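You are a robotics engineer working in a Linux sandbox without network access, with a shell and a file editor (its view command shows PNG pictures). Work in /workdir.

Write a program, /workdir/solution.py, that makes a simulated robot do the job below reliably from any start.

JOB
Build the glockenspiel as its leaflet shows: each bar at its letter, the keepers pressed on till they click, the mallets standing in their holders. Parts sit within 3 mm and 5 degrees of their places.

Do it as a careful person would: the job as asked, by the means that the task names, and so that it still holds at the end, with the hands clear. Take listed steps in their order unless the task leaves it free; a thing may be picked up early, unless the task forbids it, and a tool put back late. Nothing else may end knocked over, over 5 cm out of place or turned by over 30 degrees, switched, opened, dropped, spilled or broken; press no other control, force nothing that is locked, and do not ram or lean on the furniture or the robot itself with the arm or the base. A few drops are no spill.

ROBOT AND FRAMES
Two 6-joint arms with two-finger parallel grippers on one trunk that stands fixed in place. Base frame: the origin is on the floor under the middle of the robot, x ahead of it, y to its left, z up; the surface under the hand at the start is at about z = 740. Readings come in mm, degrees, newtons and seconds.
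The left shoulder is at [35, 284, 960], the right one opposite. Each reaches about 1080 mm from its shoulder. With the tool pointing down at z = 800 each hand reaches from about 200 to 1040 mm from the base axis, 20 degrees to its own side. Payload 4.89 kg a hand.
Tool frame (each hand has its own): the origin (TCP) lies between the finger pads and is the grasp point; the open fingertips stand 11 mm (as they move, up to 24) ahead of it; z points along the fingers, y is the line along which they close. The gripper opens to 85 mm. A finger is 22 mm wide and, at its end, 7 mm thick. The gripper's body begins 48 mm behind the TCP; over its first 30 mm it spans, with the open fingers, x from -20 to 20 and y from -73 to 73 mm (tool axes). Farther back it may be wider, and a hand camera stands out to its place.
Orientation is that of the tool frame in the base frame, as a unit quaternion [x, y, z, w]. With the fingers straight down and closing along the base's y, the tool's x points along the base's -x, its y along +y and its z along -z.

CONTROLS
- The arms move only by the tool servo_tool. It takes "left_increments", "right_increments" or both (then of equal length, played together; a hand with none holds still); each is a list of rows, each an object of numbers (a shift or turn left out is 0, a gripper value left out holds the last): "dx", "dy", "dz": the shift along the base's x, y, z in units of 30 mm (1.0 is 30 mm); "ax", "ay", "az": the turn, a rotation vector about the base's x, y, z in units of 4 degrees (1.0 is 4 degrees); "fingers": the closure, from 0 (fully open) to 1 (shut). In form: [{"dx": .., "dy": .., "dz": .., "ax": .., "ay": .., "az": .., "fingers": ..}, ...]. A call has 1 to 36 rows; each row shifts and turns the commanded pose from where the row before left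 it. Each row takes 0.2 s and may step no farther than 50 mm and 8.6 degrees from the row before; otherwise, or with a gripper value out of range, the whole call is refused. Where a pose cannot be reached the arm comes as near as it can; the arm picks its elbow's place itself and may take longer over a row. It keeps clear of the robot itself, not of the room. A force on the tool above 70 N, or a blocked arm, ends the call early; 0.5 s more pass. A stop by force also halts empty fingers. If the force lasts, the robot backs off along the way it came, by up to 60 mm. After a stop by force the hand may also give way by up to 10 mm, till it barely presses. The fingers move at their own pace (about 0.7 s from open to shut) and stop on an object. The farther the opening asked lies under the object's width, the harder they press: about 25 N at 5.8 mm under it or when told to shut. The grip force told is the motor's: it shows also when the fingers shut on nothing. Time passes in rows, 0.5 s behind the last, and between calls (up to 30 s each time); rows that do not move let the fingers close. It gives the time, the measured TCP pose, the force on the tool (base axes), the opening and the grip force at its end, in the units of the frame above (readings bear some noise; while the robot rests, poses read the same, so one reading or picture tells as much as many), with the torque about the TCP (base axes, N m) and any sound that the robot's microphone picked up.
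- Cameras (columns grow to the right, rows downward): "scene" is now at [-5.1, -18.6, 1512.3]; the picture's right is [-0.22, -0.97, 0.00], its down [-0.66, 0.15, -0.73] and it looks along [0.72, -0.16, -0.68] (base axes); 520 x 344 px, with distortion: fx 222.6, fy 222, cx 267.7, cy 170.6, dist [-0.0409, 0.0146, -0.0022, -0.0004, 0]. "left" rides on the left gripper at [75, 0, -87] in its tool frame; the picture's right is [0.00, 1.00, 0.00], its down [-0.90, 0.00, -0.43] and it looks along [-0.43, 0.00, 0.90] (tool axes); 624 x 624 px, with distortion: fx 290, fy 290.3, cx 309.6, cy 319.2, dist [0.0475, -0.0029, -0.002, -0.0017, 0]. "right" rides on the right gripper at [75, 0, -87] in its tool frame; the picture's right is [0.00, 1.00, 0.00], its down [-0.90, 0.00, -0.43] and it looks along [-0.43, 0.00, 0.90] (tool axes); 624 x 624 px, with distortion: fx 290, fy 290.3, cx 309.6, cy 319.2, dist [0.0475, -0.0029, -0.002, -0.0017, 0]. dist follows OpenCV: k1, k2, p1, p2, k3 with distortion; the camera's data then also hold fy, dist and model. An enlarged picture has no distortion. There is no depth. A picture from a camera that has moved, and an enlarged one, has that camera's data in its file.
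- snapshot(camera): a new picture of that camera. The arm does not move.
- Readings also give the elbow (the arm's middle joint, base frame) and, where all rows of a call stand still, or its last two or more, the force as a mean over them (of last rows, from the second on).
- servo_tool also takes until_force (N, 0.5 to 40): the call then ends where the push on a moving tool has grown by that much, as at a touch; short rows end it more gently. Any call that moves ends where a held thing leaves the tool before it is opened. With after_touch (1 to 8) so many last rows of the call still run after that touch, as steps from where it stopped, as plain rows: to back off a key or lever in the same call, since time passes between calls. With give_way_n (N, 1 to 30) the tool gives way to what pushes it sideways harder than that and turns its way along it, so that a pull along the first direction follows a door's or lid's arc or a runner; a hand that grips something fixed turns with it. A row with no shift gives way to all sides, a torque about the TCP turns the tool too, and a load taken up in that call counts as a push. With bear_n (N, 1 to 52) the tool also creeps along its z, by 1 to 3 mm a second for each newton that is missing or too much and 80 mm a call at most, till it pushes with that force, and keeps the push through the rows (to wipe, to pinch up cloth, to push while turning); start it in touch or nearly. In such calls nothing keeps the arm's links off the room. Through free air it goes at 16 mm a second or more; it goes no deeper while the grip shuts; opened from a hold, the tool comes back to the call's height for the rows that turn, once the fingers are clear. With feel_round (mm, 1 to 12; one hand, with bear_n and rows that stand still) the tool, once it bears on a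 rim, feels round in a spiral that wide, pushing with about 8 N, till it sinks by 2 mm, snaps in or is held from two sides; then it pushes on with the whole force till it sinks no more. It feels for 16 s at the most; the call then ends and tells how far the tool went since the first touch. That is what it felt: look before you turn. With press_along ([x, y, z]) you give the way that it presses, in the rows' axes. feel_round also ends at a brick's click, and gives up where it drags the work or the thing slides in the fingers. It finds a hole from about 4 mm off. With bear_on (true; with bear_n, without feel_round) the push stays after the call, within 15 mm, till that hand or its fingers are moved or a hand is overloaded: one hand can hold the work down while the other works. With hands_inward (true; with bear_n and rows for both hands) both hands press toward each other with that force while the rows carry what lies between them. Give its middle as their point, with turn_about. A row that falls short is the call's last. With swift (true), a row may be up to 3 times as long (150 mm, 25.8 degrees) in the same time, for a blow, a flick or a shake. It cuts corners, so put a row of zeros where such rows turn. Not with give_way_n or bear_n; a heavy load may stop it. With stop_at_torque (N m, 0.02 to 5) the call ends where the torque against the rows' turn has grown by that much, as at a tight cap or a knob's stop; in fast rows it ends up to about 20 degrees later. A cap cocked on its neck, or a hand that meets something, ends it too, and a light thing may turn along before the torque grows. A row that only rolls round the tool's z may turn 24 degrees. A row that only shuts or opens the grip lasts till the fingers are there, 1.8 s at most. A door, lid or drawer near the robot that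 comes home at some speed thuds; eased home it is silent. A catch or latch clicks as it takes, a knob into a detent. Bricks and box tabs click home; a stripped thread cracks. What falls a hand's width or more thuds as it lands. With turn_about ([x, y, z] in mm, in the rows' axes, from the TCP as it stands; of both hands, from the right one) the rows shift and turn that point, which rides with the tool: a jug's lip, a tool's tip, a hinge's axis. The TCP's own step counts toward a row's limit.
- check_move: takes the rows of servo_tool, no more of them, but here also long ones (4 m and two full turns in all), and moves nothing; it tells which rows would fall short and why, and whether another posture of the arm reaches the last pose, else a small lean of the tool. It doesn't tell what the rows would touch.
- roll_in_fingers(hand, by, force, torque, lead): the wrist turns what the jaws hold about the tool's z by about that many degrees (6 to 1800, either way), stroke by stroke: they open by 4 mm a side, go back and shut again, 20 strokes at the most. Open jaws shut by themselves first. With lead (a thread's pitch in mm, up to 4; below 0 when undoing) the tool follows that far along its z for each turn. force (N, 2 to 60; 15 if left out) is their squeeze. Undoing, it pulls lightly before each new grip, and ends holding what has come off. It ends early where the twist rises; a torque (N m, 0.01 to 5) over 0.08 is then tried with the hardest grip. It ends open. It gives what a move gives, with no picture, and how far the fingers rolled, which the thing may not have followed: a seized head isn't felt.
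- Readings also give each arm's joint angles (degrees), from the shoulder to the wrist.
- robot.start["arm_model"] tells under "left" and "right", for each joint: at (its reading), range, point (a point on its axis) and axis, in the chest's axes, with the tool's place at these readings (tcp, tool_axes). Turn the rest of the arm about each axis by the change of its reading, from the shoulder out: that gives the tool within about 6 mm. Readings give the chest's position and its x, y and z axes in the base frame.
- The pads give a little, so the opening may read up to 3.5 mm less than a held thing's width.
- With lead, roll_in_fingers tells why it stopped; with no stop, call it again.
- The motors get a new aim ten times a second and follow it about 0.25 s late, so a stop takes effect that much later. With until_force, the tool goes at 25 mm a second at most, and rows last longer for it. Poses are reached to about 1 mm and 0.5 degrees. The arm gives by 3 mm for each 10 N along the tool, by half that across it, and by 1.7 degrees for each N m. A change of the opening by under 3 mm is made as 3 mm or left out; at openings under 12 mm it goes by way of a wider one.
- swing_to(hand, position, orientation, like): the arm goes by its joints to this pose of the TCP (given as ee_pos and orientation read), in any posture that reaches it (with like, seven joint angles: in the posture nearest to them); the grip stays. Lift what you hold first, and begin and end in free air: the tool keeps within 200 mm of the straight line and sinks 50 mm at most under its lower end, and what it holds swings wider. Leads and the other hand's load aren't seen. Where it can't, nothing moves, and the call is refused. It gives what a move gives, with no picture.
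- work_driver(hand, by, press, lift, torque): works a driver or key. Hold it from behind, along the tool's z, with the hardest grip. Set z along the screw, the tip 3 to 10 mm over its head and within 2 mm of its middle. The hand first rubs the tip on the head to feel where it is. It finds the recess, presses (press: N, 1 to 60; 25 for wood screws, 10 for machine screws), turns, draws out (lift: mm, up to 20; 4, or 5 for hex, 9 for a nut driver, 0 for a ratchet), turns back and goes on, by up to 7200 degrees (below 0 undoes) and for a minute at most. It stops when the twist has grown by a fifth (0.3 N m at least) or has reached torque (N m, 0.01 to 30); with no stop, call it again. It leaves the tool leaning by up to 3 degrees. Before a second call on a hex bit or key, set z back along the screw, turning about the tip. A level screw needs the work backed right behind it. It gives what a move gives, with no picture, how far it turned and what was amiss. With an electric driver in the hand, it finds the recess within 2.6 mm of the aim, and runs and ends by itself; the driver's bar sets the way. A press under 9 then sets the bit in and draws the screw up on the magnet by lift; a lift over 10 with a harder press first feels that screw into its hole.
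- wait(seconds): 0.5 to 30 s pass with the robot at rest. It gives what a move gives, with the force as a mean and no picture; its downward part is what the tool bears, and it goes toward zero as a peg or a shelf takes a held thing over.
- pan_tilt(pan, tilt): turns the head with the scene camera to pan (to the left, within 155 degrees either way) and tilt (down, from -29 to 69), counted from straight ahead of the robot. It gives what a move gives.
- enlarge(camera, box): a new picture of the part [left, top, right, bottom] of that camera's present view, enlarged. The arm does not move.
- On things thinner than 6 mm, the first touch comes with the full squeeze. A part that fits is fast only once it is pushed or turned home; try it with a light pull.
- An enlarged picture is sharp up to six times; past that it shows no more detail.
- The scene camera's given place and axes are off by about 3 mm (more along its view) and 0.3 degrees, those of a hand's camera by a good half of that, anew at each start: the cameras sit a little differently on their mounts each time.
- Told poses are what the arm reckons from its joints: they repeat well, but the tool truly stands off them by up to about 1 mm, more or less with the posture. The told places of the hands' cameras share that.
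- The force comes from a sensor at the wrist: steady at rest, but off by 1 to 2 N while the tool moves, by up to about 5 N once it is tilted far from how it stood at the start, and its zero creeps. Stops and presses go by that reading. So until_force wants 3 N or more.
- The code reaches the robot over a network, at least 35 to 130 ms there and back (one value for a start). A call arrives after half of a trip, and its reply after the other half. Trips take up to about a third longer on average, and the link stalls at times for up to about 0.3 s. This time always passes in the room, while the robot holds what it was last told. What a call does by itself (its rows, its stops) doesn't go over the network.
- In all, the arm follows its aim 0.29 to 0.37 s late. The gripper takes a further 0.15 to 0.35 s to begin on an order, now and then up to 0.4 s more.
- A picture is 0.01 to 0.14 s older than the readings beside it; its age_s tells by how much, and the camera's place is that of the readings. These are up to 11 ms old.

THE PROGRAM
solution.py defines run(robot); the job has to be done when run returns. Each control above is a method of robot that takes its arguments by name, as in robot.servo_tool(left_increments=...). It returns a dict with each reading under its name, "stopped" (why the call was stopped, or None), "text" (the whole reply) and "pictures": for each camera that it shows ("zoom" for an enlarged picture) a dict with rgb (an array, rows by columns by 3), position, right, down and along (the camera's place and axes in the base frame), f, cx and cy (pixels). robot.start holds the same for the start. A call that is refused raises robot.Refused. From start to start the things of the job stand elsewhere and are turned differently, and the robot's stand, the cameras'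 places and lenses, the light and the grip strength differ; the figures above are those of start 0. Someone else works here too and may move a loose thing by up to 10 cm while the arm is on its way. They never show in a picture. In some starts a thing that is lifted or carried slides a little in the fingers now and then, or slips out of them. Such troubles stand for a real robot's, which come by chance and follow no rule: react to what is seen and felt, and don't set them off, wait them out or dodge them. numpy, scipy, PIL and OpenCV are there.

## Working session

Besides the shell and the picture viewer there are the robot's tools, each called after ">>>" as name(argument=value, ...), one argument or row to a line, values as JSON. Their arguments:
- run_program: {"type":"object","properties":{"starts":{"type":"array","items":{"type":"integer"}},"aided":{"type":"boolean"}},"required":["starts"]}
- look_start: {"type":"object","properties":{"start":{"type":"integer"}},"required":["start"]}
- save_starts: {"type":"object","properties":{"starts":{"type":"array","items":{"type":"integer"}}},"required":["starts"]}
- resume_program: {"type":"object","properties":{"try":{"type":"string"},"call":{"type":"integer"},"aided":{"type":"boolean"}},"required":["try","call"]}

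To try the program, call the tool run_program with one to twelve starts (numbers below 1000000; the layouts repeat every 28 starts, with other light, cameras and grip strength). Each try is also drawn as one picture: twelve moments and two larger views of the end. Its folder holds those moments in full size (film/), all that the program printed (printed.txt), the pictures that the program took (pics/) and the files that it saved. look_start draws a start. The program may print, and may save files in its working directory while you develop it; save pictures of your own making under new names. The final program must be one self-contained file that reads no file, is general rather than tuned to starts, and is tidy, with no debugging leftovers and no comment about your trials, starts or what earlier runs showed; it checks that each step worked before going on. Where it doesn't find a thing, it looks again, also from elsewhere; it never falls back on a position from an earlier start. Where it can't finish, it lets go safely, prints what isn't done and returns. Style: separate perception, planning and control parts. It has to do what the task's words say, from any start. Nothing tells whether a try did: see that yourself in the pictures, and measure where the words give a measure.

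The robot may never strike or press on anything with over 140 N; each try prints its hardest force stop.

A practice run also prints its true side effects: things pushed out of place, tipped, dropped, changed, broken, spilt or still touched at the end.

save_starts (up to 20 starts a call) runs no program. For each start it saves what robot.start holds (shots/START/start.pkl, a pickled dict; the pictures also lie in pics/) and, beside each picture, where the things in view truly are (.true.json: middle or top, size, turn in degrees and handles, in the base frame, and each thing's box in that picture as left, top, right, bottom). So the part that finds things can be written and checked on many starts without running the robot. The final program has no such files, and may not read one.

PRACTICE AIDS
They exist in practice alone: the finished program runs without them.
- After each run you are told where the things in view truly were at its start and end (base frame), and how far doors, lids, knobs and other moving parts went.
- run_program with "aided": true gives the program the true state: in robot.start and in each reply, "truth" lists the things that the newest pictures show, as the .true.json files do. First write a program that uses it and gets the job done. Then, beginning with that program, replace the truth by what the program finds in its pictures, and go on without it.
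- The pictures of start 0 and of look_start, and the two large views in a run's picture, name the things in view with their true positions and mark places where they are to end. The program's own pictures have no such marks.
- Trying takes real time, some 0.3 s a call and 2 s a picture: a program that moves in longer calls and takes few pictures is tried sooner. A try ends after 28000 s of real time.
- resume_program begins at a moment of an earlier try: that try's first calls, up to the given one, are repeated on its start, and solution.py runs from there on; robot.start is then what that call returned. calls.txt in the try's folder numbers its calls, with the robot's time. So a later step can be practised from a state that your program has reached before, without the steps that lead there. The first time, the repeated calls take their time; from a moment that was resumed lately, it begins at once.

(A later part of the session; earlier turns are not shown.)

```bash
cd /workdir && cat src/g_job.py
```

```text
# =============================================================================
# The job
# =============================================================================
TRIES = 7
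CARRY_Z, OVER_MALLETS_Z = 62.0, 250.0
OVERVIEWS = ((830, -160), (830, -380), (700, -250), (800, 0))
CALIBRATION_VIEWS = ((0, 0, 0), (80, 0, 0), (0, -32, 0), (0, -10, 25), (-60, -10, 0))
SURVEYS = (lattice((-165, -20), (-300, -20, 260)).reshape(-1, 3),
           lattice((-260, -90, 30), (-400, -160, 120, 360)).reshape(-1, 3))
QUARTERS = [box(85, 110, 0) + (x, y, 0) for x in (-85, 55) for y in (-95, 95)]
PECKS = np.array([(x, y, 0) for x, y in ((0, 0), (0, 1), (0, -1), (1, 0), (-1, 0), (0, 2), (0, -2),
                                         (1, 1), (-1, 1), (1, -1), (-1, -1))])
LETTER_ROW = box(18, 148, 0) + LETTERS.mean(0)


class Builder:
    """Finds each part, brings it to its seat and checks it there."""

    def __init__(self, robot):
        self.hands = {side: Hand(robot, side) for side in ("right", "left")}
        self.hand = self.hands["right"]
        self.planner = Planner(list(self.hands.values()))
        self.frame = pose((0, 0, ROUGH_PLATE_HEIGHT))
        self.loose, self.rack_slots, self.filled = [], [], []
        self.held = None

    # ---- getting about ----
    def level(self, z):
        return self.frame[2, 3] + z

    def clear_height(self):
        return self.level(OVER_MALLETS_Z if self.planner.balls else CARRY_Z + 10)

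    def park(self, hand):
        hand.travel(pose((480, 480 * np.sign(hand.reach.base[1]), 1020)), self.clear_height() + 40, gap=0)

    def use(self, hand):
        if hand is not self.hand:
            self.park(self.hand)
            self.hand = hand

    def view(self, point, distance, yaw=0.0):
        """Brings a camera over the point; the hand in use does it unless the other has to lean much less."""
        if length((point - self.frame[:3, 3])[:2]) < 330:
            distance = max(distance, self.clear_height() + 111 - point[2])
        views = {hand: viewpoint(hand.reach, point, distance, yaw) for hand in self.hands.values()}
        self.use(min(views, key=lambda hand: tilt(views[hand]) + 10 * (hand is not self.hand)))
        self.hand.travel(views[self.hand], self.clear_height())

    # ---- the frame ----
    def find_frame(self):
        for x, y in OVERVIEWS:
            point = np.array([x, y * -np.sign(self.hand.reach.base[1]), self.level(0)])
            self.hand.travel(viewpoint(self.hand.reach, point, 390 if self.planner.balls else 340), self.clear_height())
            frame = search_frame(self.hand.look(box(400, 400, 0) + point), self.level(0))
            if frame is not None:
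                self.frame = frame
                return
        raise Trouble("the frame is not to be seen")

    def calibrate_camera(self, hand):
        self.use(hand)
        side = np.sign(hand.reach.base[1])
        point, pictures = place(self.frame, (-80, 40 * side, 0)), []
        for yaw, pitch, roll in CALIBRATION_VIEWS:
            hand.move(viewpoint(hand.reach, point, 210, yaw, pitch, -side * roll))
            pictures.append(hand.look(place(self.frame, LETTER_ROW)))
        hand.mount, self.frame = calibrate(pictures, self.frame)
        hand.gains = colour_gains(pictures[0], self.frame)

    def track(self):
        """Takes the frame's pose anew from its letters; tells whether they showed."""
        frame = track_frame(self.hand.look(place(self.frame, LETTER_ROW)), self.frame)
        if frame is not None:
            self.frame = frame
        return frame is not None

    def check_frame(self):
        """Looks whether the frame stands where it did, and seeks it if not."""
        for _ in range(3):
            self.view(place(self.frame, LETTERS.mean(0)), 260)
            if self.track():
                return
            self.find_frame()
        raise Trouble("the frame's letters do not show")

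    # ---- finding parts ----
    def note(self, parts):
        for part in parts:
            seated = any(seat.kind.family == part.kind.family
                         and length((place(self.frame, seat.pose[:3, 3]) - part.middle)[:2]) < 12 for seat in self.filled)
            known = [other for other in self.loose
                     if other.kind.family == part.kind.family and length((other.middle - part.middle)[:2]) < 10]
            if not seated and all(part.support > other.support - 0.1 for other in known):
                self.loose = [other for other in self.loose if other not in known] + [part]

    def examine(self, hint):
        """Looks closely at a place where a part was seen; gives the part that is there, if any."""
        self.view(hint.middle, 170 + 0.45 * hint.kind.size)
        area = hint.surroundings(25)
        parts = find_parts(self.hand.look(area), self.frame, area, hint.kind.family)
        self.loose = [other for other in self.loose if other is not hint]
        self.note(parts)
        parts = [part for part in parts if part in self.loose and part.kind is hint.kind]
        if not parts:
            return None
        part = min(parts, key=lambda part: length(part.middle - hint.middle))
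        self.loose.remove(part)
        part = grounded(part, self.frame[2, 3])
        if part.kind is KEEPER and tilt(part.pose) < 45 and shows_hole(part):
            part.pose = part.pose @ pose(pitch=180)
        return part

    def locate(self, seat, near):
        """Finds a loose part for the seat, first where one was seen, then all over the table."""
        views = [(point, yaw) for points, yaw in zip(SURVEYS, (0, 20))
                 for point in sorted(place(self.frame, points), key=lambda point: length(point - near))]
        while True:
            for _ in range(12):
                hints = [part for part in self.loose if part.kind is seat.kind]
                if not hints:
                    break
                part = self.examine(min(hints, key=lambda hint: length(hint.middle - near) + 500 * (hint.support < 0.7)))
                if part:
                    return part
            if not views:
                raise Trouble(f"no {seat.kind.name} is to be seen")
            point, yaw = views.pop(0)
            self.view(point, 300, yaw)
            for area in (QUARTERS if seat.kind is KEEPER else [box(170, 210, 0)]) + point:
                self.note(find_parts(self.hand.look(area), self.frame, area, seat.kind.family))

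    # ---- handling parts ----
    def take(self, move):
        hand, kind = move.hand, move.kind
        self.use(hand)
        hand.travel(move.start @ move.hold @ pose((0, 0, 30)), self.clear_height(), gap=kind.width + PLAY)
        level = np.abs(move.start[2, :3])
        picture = hand.look(Part(kind, move.start).surroundings(8))
        spread = np.r_[1.5 - 1.2 * level, 0.1 + 1.0 * level] * (0.02 if kind is FELT else 1, 1, 1, 1, 1, 1)
        part = fit_part(picture, kind, move.start, spread, 3.0)
        if part.support < 0.3:
            raise Trouble(f"the {kind.name} is no longer where it was")
        grip = part.pose @ move.hold
        hand.settle(grip @ pose((0, 0, 30)))
        if hand.feel(grip[:3, 3] - hand.pose[:3, 3], 5, step=2) > 2.5:
            self.planner.blocked.append(grip)
            raise Trouble(f"something is in the way of the fingers at the {kind.name}")
        if not hand.reading["stopped"]:
            hand.settle(grip)
        hand.set_gap(0)
        if not hand.holds(kind):
            raise Trouble(f"the fingers missed the {kind.name}")
        move.hold = inverse(part.pose) @ hand.pose
        move.hold[1, 3] = 0
        self.held = move
        if kind in BARS and abs(part.foot - self.level(RACK_Z)) < 2:
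            self.rack_slots.append(part.pose)
        if hand.feel((0, 0, 16), 12, step=4) > 5:
            raise Trouble(f"the {kind.name} does not come along")

    def carry(self, move, end):
        """Brings the held part over `end`."""
        hand, kind = move.hand, move.kind
        now = hand.pose @ inverse(move.hold)
        heights = [(resting(kind, where, self.level(CARRY_Z)) @ move.hold)[2, 3] for where in (now, end)]
        hand.travel(raised(end @ move.hold, heights[1] - (end @ move.hold)[2, 3]), max(heights))
        self.check_grip(kind)

    def check_grip(self, kind):
        if not self.hand.holds(kind):
            raise Trouble(f"the {kind.name} slipped out of the fingers")

    def measure_hold(self, move):
        hand = move.hand
        guess = Part(move.kind, hand.pose @ inverse(move.hold))
        part = fit_held(hand.look(guess.surroundings(8)), move.kind, guess.pose, hand.gap)
        move.hold = inverse(part.pose) @ hand.pose

    def sight(self, move, end):
        """Holds the part where the camera also shows the frame's letters, and measures both."""
        hand = move.hand
        camera = (end @ move.hold @ hand.camera_in_hand)[:3, 3]
        places = [resting(move.kind, self.frame @ shifted(end, (-back, 0, 0)), self.level(CARRY_Z))
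                  for back in np.arange(0, 141, 20) + max(camera[0] + 112, 0)]
        letters = place(self.frame, LETTERS)
        places.sort(key=lambda over: hand.would_show(shifted(over @ move.hold, (10, 0, 0)), letters).sum() < 4)
        for over in places[:4]:
            self.carry(move, over)
            if self.track():
                return self.measure_hold(move)
        raise Trouble("the frame's letters do not show")

    def sight_mallet(self, move, end):
        """Stands the mallet on the plate before the holders, and measures where its end is."""
        hand = move.hand
        self.carry(move, self.frame @ shifted(end, (-60 - end[0, 3], 0, 0)))
        hand.move(raised(hand.pose, 25 - CARRY_Z))
        hand.feel((0, 0, -40), 3, step=1.5)
        if not hand.reading["stopped"]:
            raise Trouble("the mallet does not meet the plate")
        if not self.track():
            raise Trouble("the frame's letters do not show")
        guess = Part(MALLET_FOOT, resting(MALLET, hand.pose @ inverse(move.hold), self.level(0)))
        part = fit_mallet_end(hand.look(guess.surroundings(20)), guess.pose)
        move.hold = inverse(part.pose) @ hand.pose
        hand.move(raised(hand.pose, HOLDER_Z + 12))

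    def lower(self, seat, home):
        """Lowers the held part into its seat, feeling for the way in; tells whether it went in."""
        hand, above = self.hand, raised(home, seat.depth + 3)
        hand.travel(above, hand.pose[2, 3] - 1)
        on_pins = seat.kind not in (FELT, MALLET)
        for shift in PECKS[:1] if on_pins else PECKS * ((1, 1.5, 0) if seat.kind is FELT else 2):
            self.check_grip(seat.kind)
            if hand.pose[2, 3] < above[2, 3] - 5:
                hand.move(raised(hand.pose, above[2, 3] - hand.pose[2, 3]))
            hand.settle(shifted(above, self.frame[:3, :3] @ shift))
            hand.feel((0, 0, -seat.depth - 6), 4 if seat.kind is MALLET else 7)
            if on_pins and hand.pose[2, 3] - home[2, 3] > seat.slack:
                hand.bear(10, feel_round=4)
            if hand.pose[2, 3] - home[2, 3] < seat.slack:
                return True
        return False

    def insert(self, move, seat):
        """Puts the held part into its seat and lets go; tells whether it clicked."""
        end = inverse(self.frame) @ move.end
        for _ in range(3):
            (self.sight_mallet if seat.kind is MALLET else self.sight)(move, end)
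            if self.lower(seat, self.frame @ end @ move.hold):
                break
        else:
            raise Trouble("it does not go in")
        if seat.kind is MALLET:
            self.planner.balls.append(place(seat.pose, (0, 0, MALLET_HEAD)))
        clicked = seat.kind is KEEPER and (self.hand.heard_click() or self.press(22) or self.press(30))
        self.release(seat.kind)
        return clicked

    def press(self, force):
        """Presses down; tells whether something clicked."""
        self.hand.bear(force)
        return self.hand.heard_click()

    def press_keeper(self, seat):
        """Presses the seat's keeper with the shut fingertips; tells whether it is home."""
        top = self.frame @ seat.pose @ pose((0, 0, 7))
        move = self.planner.to_press(self.frame, top)
        self.use(move.hand)
        self.hand.travel(raised(move.end, 8), self.clear_height(), gap=0)
        self.hand.settle(raised(move.end, 8))
        self.hand.feel((0, 0, -10), 5)
        home = self.press(35) or self.hand.pose[2, 3] - move.end[2, 3] < 0.8
        self.hand.move(raised(self.hand.pose, 20))
        return home

    def put_down(self, move):
        self.carry(move, move.end)
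        self.measure_hold(move)
        home = move.end @ move.hold
        move.hand.move(raised(home, 15))
        move.hand.feel((0, 0, -19), 3, step=1.5)
        self.release(move.kind)
        self.loose.append(Part(move.kind, move.end))

    def release(self, kind):
        self.held = None
        self.hand.set_gap(kind.width + PLAY)
        self.hand.move(self.hand.pose @ pose((0, 0, 60 if kind is MALLET else 40)))

    def let_go(self, kind):
        """After trouble: puts down what the hand still holds, and gets clear."""
        move, hand = self.held, self.hand
        if move and hand.holds(kind):
            spots = free_spots(kind, self.frame, self.rack_slots, self.loose)
            ends = [move.start, *(end for spot in spots for end in twins(kind, spot))]
            move.end = min(ends, key=lambda end: self.planner.strain(hand, self.frame, end @ move.hold))
            self.put_down(move)
        elif move or hand.gap < kind.width + 3:
            self.release(kind)

    # ---- seats ----
    def is_filled(self, seat):
        """Looks, if need be from two places, whether the seat's part sits in it."""
        x, y, _ = seat.pose[:3, 3]
        for aside in (0, -1 if y > 0 else 1):
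            if seat.kind is MALLET:
                self.view(place(self.frame, (x - 25, y + 50 - 30 * aside, 100)), 260)
            else:
                self.view(place(self.frame, (-25, y + 50 * aside, FELT_Z)), 200 + 0.35 * seat.kind.size)
            self.track()
            due = Part(seat.kind, self.frame @ seat.pose)
            if sits(self.hand.look(due.surroundings(20 if seat.kind is MALLET else 10)), seat.kind, due.pose):
                return True
        return False

    def fill(self, seat):
        near = place(self.frame, seat.pose[:3, 3] * (0, 2, 0) + (-150, 0, 0))
        for _ in range(TRIES):
            try:
                part = self.locate(seat, near)
                move = self.planner.to_seat(part, self.frame, seat)
                if move:
                    self.take(move)
                    clicked = self.insert(move, seat)
                    if self.is_filled(seat) and (seat.kind is not KEEPER or clicked or self.press_keeper(seat)):
                        return self.filled.append(seat)
                    self.loose.append(Part(seat.kind, self.frame @ seat.pose))
                    raise Trouble("it does not sit right")
                spots = free_spots(seat.kind, self.frame, self.rack_slots, self.loose)
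                move = self.planner.to_spot(part, self.frame, seat, spots)
                if not move:
                    raise Trouble("it is out of reach")
                self.take(move)
                self.put_down(move)
                near = move.end[:3, 3]
            except Trouble as trouble:
                print(f"{seat.name}: {trouble}")
                near = self.hand.pose[:3, 3]
                self.let_go(seat.kind)
                self.check_frame()
        raise Trouble(f"the {seat.name} could not be put in")

    def prepare(self):
        self.park(self.hands["left"])
        self.hand.set_gap(0)
        self.find_frame()
        for side in ("left", "right"):
            self.calibrate_camera(self.hands[side])

    def build(self):
        self.prepare()
        for seat in SEATS:
            self.fill(seat)


def run(robot):
    builder = Builder(robot)
    try:
        builder.build()
    except (Trouble, robot.Refused) as trouble:
        print(f"Stopped: {trouble}")
    builder.park(builder.hand)
    left = [seat.name for seat in SEATS if seat not in builder.filled]
    print("Not done: " + ", ".join(left) if left else "The glockenspiel is built.")
```

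```bash
cd /workdir && cat src/c_see.py src/d_find.py
```

```text
# =============================================================================
# Perception
# =============================================================================
class Picture:
    """A hand camera's picture; `mount` corrects its told pose and `gains` its colours."""

    def __init__(self, data, mount=np.zeros(6), gains=np.ones(3)):
        self.rgb = (np.asarray(data["rgb"])[..., :3] * gains).astype(np.float32)
        self.told = np.eye(4)
        axes = np.array([data["right"], data["down"], data["along"]], float).T
        self.told[:3, :3] = Rotation.from_matrix(axes).as_matrix()
        self.told[:3, 3] = data["position"]
        self.camera = nudged(self.told, mount)
        self.focal = np.array([data["f"], data.get("fy", data["f"])], float)
        self.middle = np.array([data["cx"], data["cy"]], float) - 0.5
        self.distortion = np.array(data.get("dist", np.zeros(5)), float)

    @property
    def eye(self):
        return self.camera[:3, 3]

    def pixels(self, points):
        local = place(inverse(self.camera), points)
        depth = np.maximum(local[..., 2], 1e-3)
        x, y = np.clip(local[..., 0] / depth, -2, 2), np.clip(local[..., 1] / depth, -2, 2)
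        k1, k2, p1, p2, k3 = self.distortion
        r2 = x * x + y * y
        gain = 1 + r2 * (k1 + r2 * (k2 + r2 * k3))
        bent = np.stack([x * gain + 2 * p1 * x * y + p2 * (r2 + 2 * x * x),
                         y * gain + 2 * p2 * x * y + p1 * (r2 + 2 * y * y)], -1)
        return bent * self.focal + self.middle

    def shows(self, points):
        pixels = self.pixels(points)
        return np.all((pixels > 1) & (pixels < np.array(self.rgb.shape[1::-1]) - 2), -1)

    def colours(self, points):
        """The colours at a 2-D array of points; black outside the picture."""
        pixels = self.pixels(points).astype(np.float32)
        return np.maximum(cv2.remap(self.rgb, pixels, None, cv2.INTER_CUBIC), 0)

    def at_height(self, points, z):
        """Where the lines of sight through these points meet a level plane."""
        rays = np.asarray(points, float) - self.eye
        return self.eye + rays * ((z - self.eye[2]) / rays[..., 2])[..., None]


class Plan:
    """A picture redrawn as seen from above on the x-y plane of a pose."""

    def __init__(self, picture, plane, half_x, half_y, cell):
        self.plane, self.cell = plane, cell
        self.corner = -np.array([half_x, half_y], float)
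        grid = lattice(np.arange(-half_x, half_x + 1e-6, cell), np.arange(-half_y, half_y + 1e-6, cell))
        self.points = place(plane, grid[:, :, 0])
        self.rgb = picture.colours(self.points)
        self.seen = picture.shows(self.points)

    def point(self, index):
        return place(self.plane, [*(self.corner + np.asarray(index) * self.cell), 0])

    def blobs(self, mask, least, most):
        """Middle, long side, short side, heading and cells of each patch with an area in this range."""
        count, labels, stats, middles = cv2.connectedComponentsWithStats((mask & self.seen).astype(np.uint8))
        for label in range(1, count):
            if least <= stats[label, cv2.CC_STAT_AREA] * self.cell ** 2 <= most:
                cells = np.nonzero(labels == label)
                spread, axes = np.linalg.eigh(np.cov(cells))
                short, long = np.sqrt(12 * np.maximum(spread, 0)) * self.cell
                along = self.plane[:3, :2] @ axes[:, 1]
                heading = np.degrees(np.arctan2(along[1], along[0]))
                yield self.point(middles[label][::-1]), long, short, heading, cells


def tints(rgb):
    """Red and blue against green, as logarithms: the same in light and shade."""
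    logs = np.log(rgb + 6)
    return logs[..., 0] - logs[..., 1], logs[..., 2] - logs[..., 1]


def is_brown(rgb):
    red, blue = tints(rgb)
    return (red > 0.3) & (blue < -0.1)


def is_felt(rgb):
    red, blue = tints(rgb)
    return (red > 0.6) & (red + blue > 0.7)


def search_frame(picture, plate):
    """The frame's rough pose, from its row of eight pale letters on brown wood at about this height."""
    centre = picture.at_height(place(picture.camera, [0, 0, 100]), plate)
    plan = Plan(picture, pose(centre), 350, 400, 1.0)
    green = cv2.GaussianBlur(plan.rgb[..., 1], (0, 0), 1.0)
    ground = cv2.morphologyEx(green, cv2.MORPH_OPEN, np.ones((15, 15)))
    brown = cv2.blur(is_brown(plan.rgb).astype(np.float32), (19, 19))
    for contrast in (1.7, 1.45, 2.1):
        pale = (green > contrast * ground + 8) & (brown > 0.45)
        marks = np.array([b[0] for b in plan.blobs(pale, 15, 170) if b[1] < 19 and b[2] > 4]).reshape(-1, 3)
        row = LETTERS[0] - LETTERS[-1]
        for first, last in itertools.permutations(marks, 2):
            span = first - last
            if abs(length(span) - length(row)) > 15:
                continue
            expected = last + np.outer(np.linspace(0, 1, 8), span)
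            if (length(expected[:, None] - marks, axis=2).min(1) < 4).sum() < 8:
                continue
            frame = pose(yaw=np.degrees(np.arctan2(span[1], span[0]) - np.arctan2(row[1], row[0])))
            frame = shifted(frame, (first + last) / 2 - place(frame, LETTERS[[0, -1]].mean(0)))
            sides = [is_brown(Plan(picture, frame @ pose((x, 0, 0)), 6, 120, 3).rgb).mean() for x in (-55, -110)]
            if sides[0] > sides[1] + 0.2:
                return frame
    return None


def read_letters(picture, frame):
    """The middles of the letters that show whole near their places: (number, point) pairs."""
    found = []
    for number, letter in enumerate(LETTERS):
        middle = place(frame, letter)
        for reach in (12.0, 7.5, 7.5):
            plan = Plan(picture, shifted(frame, middle - frame[:3, 3]), reach, reach, 0.3)
            if plan.seen.mean() < 0.7:
                break
            green = plan.rgb[..., 1]
            ground, ink = np.percentile(green[plan.seen], (35, 97))
            if ink < 1.3 * ground + 8:
                break
            weight = np.clip((green - ground) / (ink - ground) - 0.25, 0, 0.6)
            middle = plan.point(ndimage.center_of_mass(weight))
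        else:
            rim = np.ones(green.shape, bool)
            rim[3:-3, 3:-3] = False
            clean = is_brown(plan.rgb[rim]).mean() > 0.72 and (weight[rim] > 0.15).mean() < 0.02
            if clean and plan.seen.all() and 18 < (weight > 0.25).sum() * plan.cell ** 2 < 85:
                found.append((number, middle))
    return found


def sight_misses(camera, told, seen, points):
    """By how many mm the lines of sight from `told` through `seen` miss these points, were the camera at `camera`."""
    rays = place(inverse(told), seen)
    rays /= length(rays, axis=-1, keepdims=True)
    return np.cross(rays, place(inverse(camera), points))


def track_frame(picture, frame):
    """The frame's pose as this picture shows it, or None if too few letters show."""
    letters = read_letters(picture, frame)
    if len(letters) < 3:
        return None
    numbers, seen = map(np.array, zip(*letters))
    spread = np.array([3, 3, 0.7, 0.1, 0.01, 1.0])

    def misses(change):
        points = place(nudged(frame, change), LETTERS[numbers])
        return np.r_[sight_misses(picture.camera, picture.camera, seen, points).ravel() / 0.15, change / spread]

    fit = least_squares(misses, np.zeros(6), loss="soft_l1", x_scale=spread)
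    if np.median(length(fit.fun[:-6].reshape(-1, 3), axis=1)) > 4:
        return None
    tracked = nudged(frame, fit.x)
    return pose(tracked[:3, 3], angles(tracked)[0])


def calibrate(pictures, frame):
    """The camera's mounting error and the frame's pose, from the letters in several views."""
    views = [(picture, *map(np.array, zip(*letters))) for picture in pictures
             if len(letters := read_letters(picture, frame)) >= 3]
    if len(views) < 3:
        raise Trouble("too few views of the letters")
    spread = np.array([1.5, 1.5, 3, 0.2, 0.2, 0.2, 30, 30, 30, 10])

    def misses(guess):
        moved = frame @ pose(guess[6:9], guess[9])
        parts = [sight_misses(nudged(picture.told, guess[:6]), picture.camera, seen,
                              place(moved, LETTERS[numbers])).ravel() / 0.6 for picture, numbers, seen in views]
        return np.concatenate([*parts, guess / spread])

    guess = least_squares(misses, np.zeros(10), loss="soft_l1", x_scale=spread).x
    return guess[:6], frame @ pose(guess[6:9], guess[9])


MAT_GREY = 70.0


def colour_gains(picture, frame):
    """Gains that make the mat in front of the frame a plain grey."""
    plan = Plan(picture, frame @ pose((-150, 0, MAT_Z)), 50, 150, 2.0)
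    red, _ = tints(plan.rgb)
    return MAT_GREY / np.median(plan.rgb[plan.seen & (red < np.percentile(red[plan.seen], 50))], axis=0)


def outline(picture, kind, where):
    """Points along the part's outline in its own axes, with the outline's direction at each."""
    points, directions = [], []
    for cloud in kind.solids + kind.marks:
        local = place(inverse(picture.camera) @ where, cloud)
        flat = local[:, :2] / np.maximum(local[:, 2:], 5)
        corners = cloud[cv2.convexHull(flat.astype(np.float32) * 1000, returnPoints=False)[:, 0]]
        sides = np.roll(corners, -1, axis=0) - corners
        counts = np.clip(np.round(length(sides, axis=1) / 1.3), 1, 30).astype(int)
        shares = np.concatenate([(np.arange(count) + 0.5) / count for count in counts])
        sides = sides.repeat(counts, axis=0)
        points.append(corners.repeat(counts, axis=0) + sides * shares[:, None])
        directions.append(sides / length(sides, axis=1, keepdims=True))
    return np.vstack(points), np.vstack(directions)


def nearest_edges(picture, points, directions, reach):
    """For each point, the edge across its direction: pixel, normal, pixels per mm, and strength."""
    pixels = picture.pixels(points)
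    tangents = picture.pixels(points + 0.1 * directions) - pixels
    tangents /= np.maximum(length(tangents, axis=1, keepdims=True), 1e-9)
    normals = tangents[:, ::-1] * [1, -1]
    scale = picture.focal[0] / np.maximum(place(inverse(picture.camera), points)[:, 2], 5)
    step = np.maximum(reach * scale / 16, 0.3)
    offsets = np.arange(-20, 21)
    across = pixels[:, None] + normals[:, None] * (step[:, None] * offsets)[..., None]
    profile = sum(cv2.remap(picture.rgb, (across + aside * tangents[:, None]).astype(np.float32), None,
                            cv2.INTER_LINEAR) for aside in (-1.5, 0, 1.5)) / 3
    slope = length(ndimage.gaussian_filter1d(profile, 1.5, axis=1, order=1), axis=2)
    contrast = slope * 4 / (ndimage.gaussian_filter1d(length(profile, axis=2), 3, axis=1) + 15)
    peaks = (slope >= np.roll(slope, 1, 1)) & (slope >= np.roll(slope, -1, 1)) & (np.abs(offsets) < 18)
    best = np.argmax(np.sqrt(contrast) * peaks * np.exp(-0.5 * (offsets / 11) ** 2), axis=1).clip(1, 39)
    index = np.arange(len(points))
    before, at, after = (slope[index, best + k] for k in (-1, 0, 1))
    offset = offsets[best] + np.clip(0.5 * (after - before) / np.maximum(2 * at - before - after, 1e-6), -0.5, 0.5)
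    strength = np.clip(contrast[index, best] / 0.15, 0, 1) * picture.shows(points)
    return pixels + normals * (offset * step)[:, None], normals, scale, strength


def fit_part(picture, kind, guess, spread, reach=4.0):
    """Moves the part's outline onto the picture's edges; `spread` says how far off the guess may be."""
    change, spread = np.zeros(6), np.asarray(spread, float)
    for reach in np.geomspace(reach, 0.6, 6):
        where = nudged(guess, change)
        points, directions = outline(picture, kind, where)
        edges, normals, scale, strength = nearest_edges(picture, place(where, points),
                                                        directions @ where[:3, :3].T, reach)

        def misses(trial):
            return np.sum((picture.pixels(place(nudged(guess, trial), points)) - edges) * normals, 1) / scale

        slopes = np.stack([misses(change + 0.01 * axis) - misses(change) for axis in np.eye(6)], 1) / 0.01
        tolerance = max(0.25 * reach, 0.4 / np.median(scale))
        for _ in range(4):
            miss = misses(change)
            weight = strength / (tolerance ** 2 + miss ** 2) / 2
            change = change - np.linalg.solve(slopes.T * weight @ slopes + np.diag(spread ** -2),
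                                              slopes.T @ (weight * miss) + change / spread ** 2)
    on_edge = strength * np.exp(-0.5 * (misses(change) / tolerance) ** 2)
    return Part(kind, nudged(guess, change), on_edge.mean(), picture)


def best_fit(picture, kind, guesses, spread, reach=4.0):
    return max((fit_part(picture, kind, guess, spread, reach) for guess in guesses), key=lambda part: part.support)


def strip_heading(picture, middle, radii, half_width):
    """The direction in which a strip of this width runs from the point."""
    headings = np.arange(0, 360, 1.0)
    grid = lattice(radii, np.array([-1, 1]).repeat(2) * half_width + [-2.5, 2, -2, 2.5]).reshape(-1, 3)
    colours = picture.colours(np.stack([place(pose(middle, heading), grid) for heading in headings]))
    logs = np.log(colours + 10).reshape(len(headings), -1, 4, 3)
    edges = np.minimum(length(logs[:, :, 0] - logs[:, :, 1], axis=2), length(logs[:, :, 2] - logs[:, :, 3], axis=2))
    return headings[np.argmax(ndimage.gaussian_filter1d(np.minimum(edges, 0.8).mean(1), 1, mode="wrap"))]


def find_felts(picture, plan, plate):
    for middle, long, short, heading, _ in plan.blobs(is_felt(plan.rgb), 1200, 9000):
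        if long > 230 and short < 25:
            guesses = [pose(picture.at_height(middle, plate + z + 5), heading) for z in (MAT_Z, CHANNEL_Z)]
            yield best_fit(picture, FELT, guesses, (8, 3, 8, 3, 3, 2), 6.0)


def find_bars(picture, plan, plate):
    red, blue = tints(plan.rgb)
    dots = []
    for strength in (0.75, 0.5, 0.3, 0.18):
        for middle, long, short, _, cells in plan.blobs(np.hypot(red, blue) > strength, 120, 420):
            if long < 1.35 * short and len(cells[0]) * plan.cell ** 2 > 0.95 * long * short \
                    and all(length(middle - dot) > 10 for dot, _ in dots):
                dots.append((middle, np.median(plan.rgb[cells], axis=0)))
    for middle, colour in dots:
        hue = cv2.cvtColor(np.float32([[colour]]), cv2.COLOR_RGB2HSV)[0, 0, 0]
        off = np.abs((DOT_HUES - hue + 180) % 360 - 180)
        heading = strip_heading(picture, middle, np.arange(-52, 53, 4), 12.5)
        guesses = [pose(picture.at_height(middle, plate + z + 5) - [0, 0, 2.5], heading)
                   for z in (RACK_Z, MAT_Z, FELT_Z)]
        fits = [best_fit(picture, BARS[note], guesses, (3, 3, 8, 2, 4, 3)) for note in np.flatnonzero(off < off.min() + 12)]
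        yield max(fits, key=lambda part: part.support)


def find_keepers(picture, plan, plate):
    bright = np.where(picture.shows(plan.points), plan.rgb.max(2), MAT_GREY)
    shade = np.log(cv2.GaussianBlur(bright, (0, 0), 1.2 / plan.cell) + 6)

    def around(radius):
        steps = np.round(ring(radius, 0)[::round(radius / 3), :2] / plan.cell).astype(int)
        return np.sort([np.roll(shade, step, (0, 1)) for step in steps], axis=0)

    darkness = around(12.5)[3] - around(4.0)[-3]
    peaks = (darkness == ndimage.maximum_filter(darkness, round(14 / plan.cell))) & (darkness > 0.22)
    for index in np.argwhere(peaks & plan.seen & (np.hypot(*tints(cv2.blur(plan.rgb, (5, 5)))) < 0.45)):
        middles = [picture.at_height(plan.point(index), plate + z + 7) for z in (MAT_Z, TABLE_Z, FELT_Z + 5)]
        keeper = best_fit(picture, KEEPER, [pose(middle) for middle in middles], (3, 3, 3, 2, 2, 0.01), 3.0)
        if keeper.support < 0.9:
            guesses = [pose(middle, heading, 90) for middle in middles[:2] for heading in range(-180, 180, 45)]
            lying = best_fit(picture, KEEPER, guesses, (5, 3, 3, 25, 2, 0.01), 3.0)
            keeper = lying if lying.support > keeper.support + 0.05 else keeper
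        if keeper.support > 0.65:
            yield keeper


def find_balls(plan, most):
    red, blue = tints(plan.rgb)
    return [middle for middle, long, short, _, _ in plan.blobs((blue > 0.4) & (red < 0.1), 270, most) if long < 1.8 * short]


def find_mallets(picture, plan, plate):
    for middle in find_balls(plan, 1000):
        ball = picture.at_height(middle, plate + MAT_Z + 13)
        heading = strip_heading(picture, ball, np.arange(20, 195, 4), 4) + 180
        guesses = [pose(ball, heading, pitch) @ pose((0, 0, -MALLET_HEAD)) for pitch in (90, 88)]
        yield best_fit(picture, MALLET, guesses, (6, 3, 3, 2, 3, 0.01))


FINDERS = {"felt": find_felts, "bar": find_bars, "keeper": find_keepers, "mallet": find_mallets}


def find_parts(picture, frame, area, family):
    """The parts of this family that lie between the points of `area`."""
    low, high = area.min(0), area.max(0)
    half = (high - low)[:2] / 2
    plan = Plan(picture, pose((low + high) / 2), *half, max(half.max() / 330, 0.4))
    plan.seen &= place(inverse(frame), plan.points)[..., 0] < 135
    return [part for part in FINDERS[family](picture, plan, frame[2, 3]) if part.support > 0.4]


def grounded(part, plate):
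    """The part fitted anew as lying flat or standing straight on the nearest of the kit's levels, if it does."""
    yaw, pitch, roll = angles(part.pose)
    if part.kind is MALLET:
        return part
    if part.kind is KEEPER:
        axis = part.pose[:3, 2]
        tilt = np.degrees(np.arccos(axis[2]))
        square = pose(part.middle, np.degrees(np.arctan2(axis[1], axis[0])) * (tilt > 45), 90 * round(tilt / 90))
    else:
        square = pose(part.middle, yaw)
    half_height = part.middle[2] - Part(part.kind, square).foot
    levels = plate + half_height + np.array([TABLE_Z, MAT_Z, *((RACK_Z,) if part.kind in BARS else ())])
    level = levels[np.argmin(np.abs(levels - part.middle[2]))]
    askew = part.kind is not KEEPER and length(difference(part.pose, square)[1][:2]) > 4
    if askew or abs(level - part.middle[2]) > 4:
        return part
    square[:3, 3] = part.picture.at_height(part.middle, level)
    upright = np.abs(square[2, :3])
    spread = np.r_[2 - 1.9 * upright, 0.02 + 3 * upright]
    return fit_part(part.picture, part.kind, square, spread, 1.5)


def fit_held(picture, kind, guess, gap):
    """Where a held part is; felt and rubber are squashed to the width of the grip."""
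    squash = (1, min((gap - 0.45) / kind.width, 1), 1) if kind in (FELT, KEEPER) else 1
    squashed = replace(kind, solids=tuple(solid * squash for solid in kind.solids))
    spread = {FELT: (0.05, 1, 0.5, 0.5, 1, 1), KEEPER: (1, 1, 1, 0.5, 0.5, 0.01)}.get(kind, (2, 1, 1.5, 1, 4, 1))
    return replace(fit_part(picture, squashed, guess, spread), kind=kind)


def fit_mallet_end(picture, guess):
    """Where a held mallet is, the height of its lower end being known."""
    guesses = [guess @ pose(pitch=pitch) for pitch in (0, -3, 3, -6, 6)]
    return replace(best_fit(picture, MALLET_FOOT, guesses, (0.5, 1, 0.02, 1, 3, 0.01)), kind=MALLET)


def shows_hole(keeper):
    """Whether the keeper's upper end has the hole in it."""
    middle, rim = (keeper.picture.colours(place(keeper.pose, ring(radius, 7))[None]).mean() for radius in (1.0, 3.8))
    return middle < 0.7 * rim


def cluttered(picture, points, on_table):
    """Which of these points lie over something else than the bare mat, or the bare table."""
    red, blue = tints(picture.colours(points[None])[0])
    bare = blue < -0.25 if on_table else np.hypot(red, blue) < 0.25
    return ~bare & picture.shows(points)


def offset(part, where):
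    """By how many mm the picture shows the part's outline off the outline that it would have at this pose."""
    points = [[0, 0, -7], [0, 0, 7]] if part.kind is KEEPER else part.kind.corners
    camera = part.picture.camera
    return length(sight_misses(camera, camera, place(part.pose, points), place(where, points)), axis=1).max()


def sits(picture, kind, where):
    """Whether the picture shows a part at this pose; a mallet may lean a little in its holder."""
    if kind is MALLET:
        head = where @ pose((0, 0, MALLET_HEAD))
        return any(length(ball - head[:3, 3]) < 18 for ball in find_balls(Plan(picture, head, 35, 35, 0.5), 600))
    if kind is FELT:
        return is_felt(cv2.blur(Plan(picture, where @ pose((0, 0, 5)), 146, 2, 0.5).rgb, (3, 3))).mean() > 0.7
    part = fit_part(picture, kind, where, (2, 2, 2, 1, 1, 1), 3)
    return part.support > 0.5 and offset(part, where) < 2.2
```

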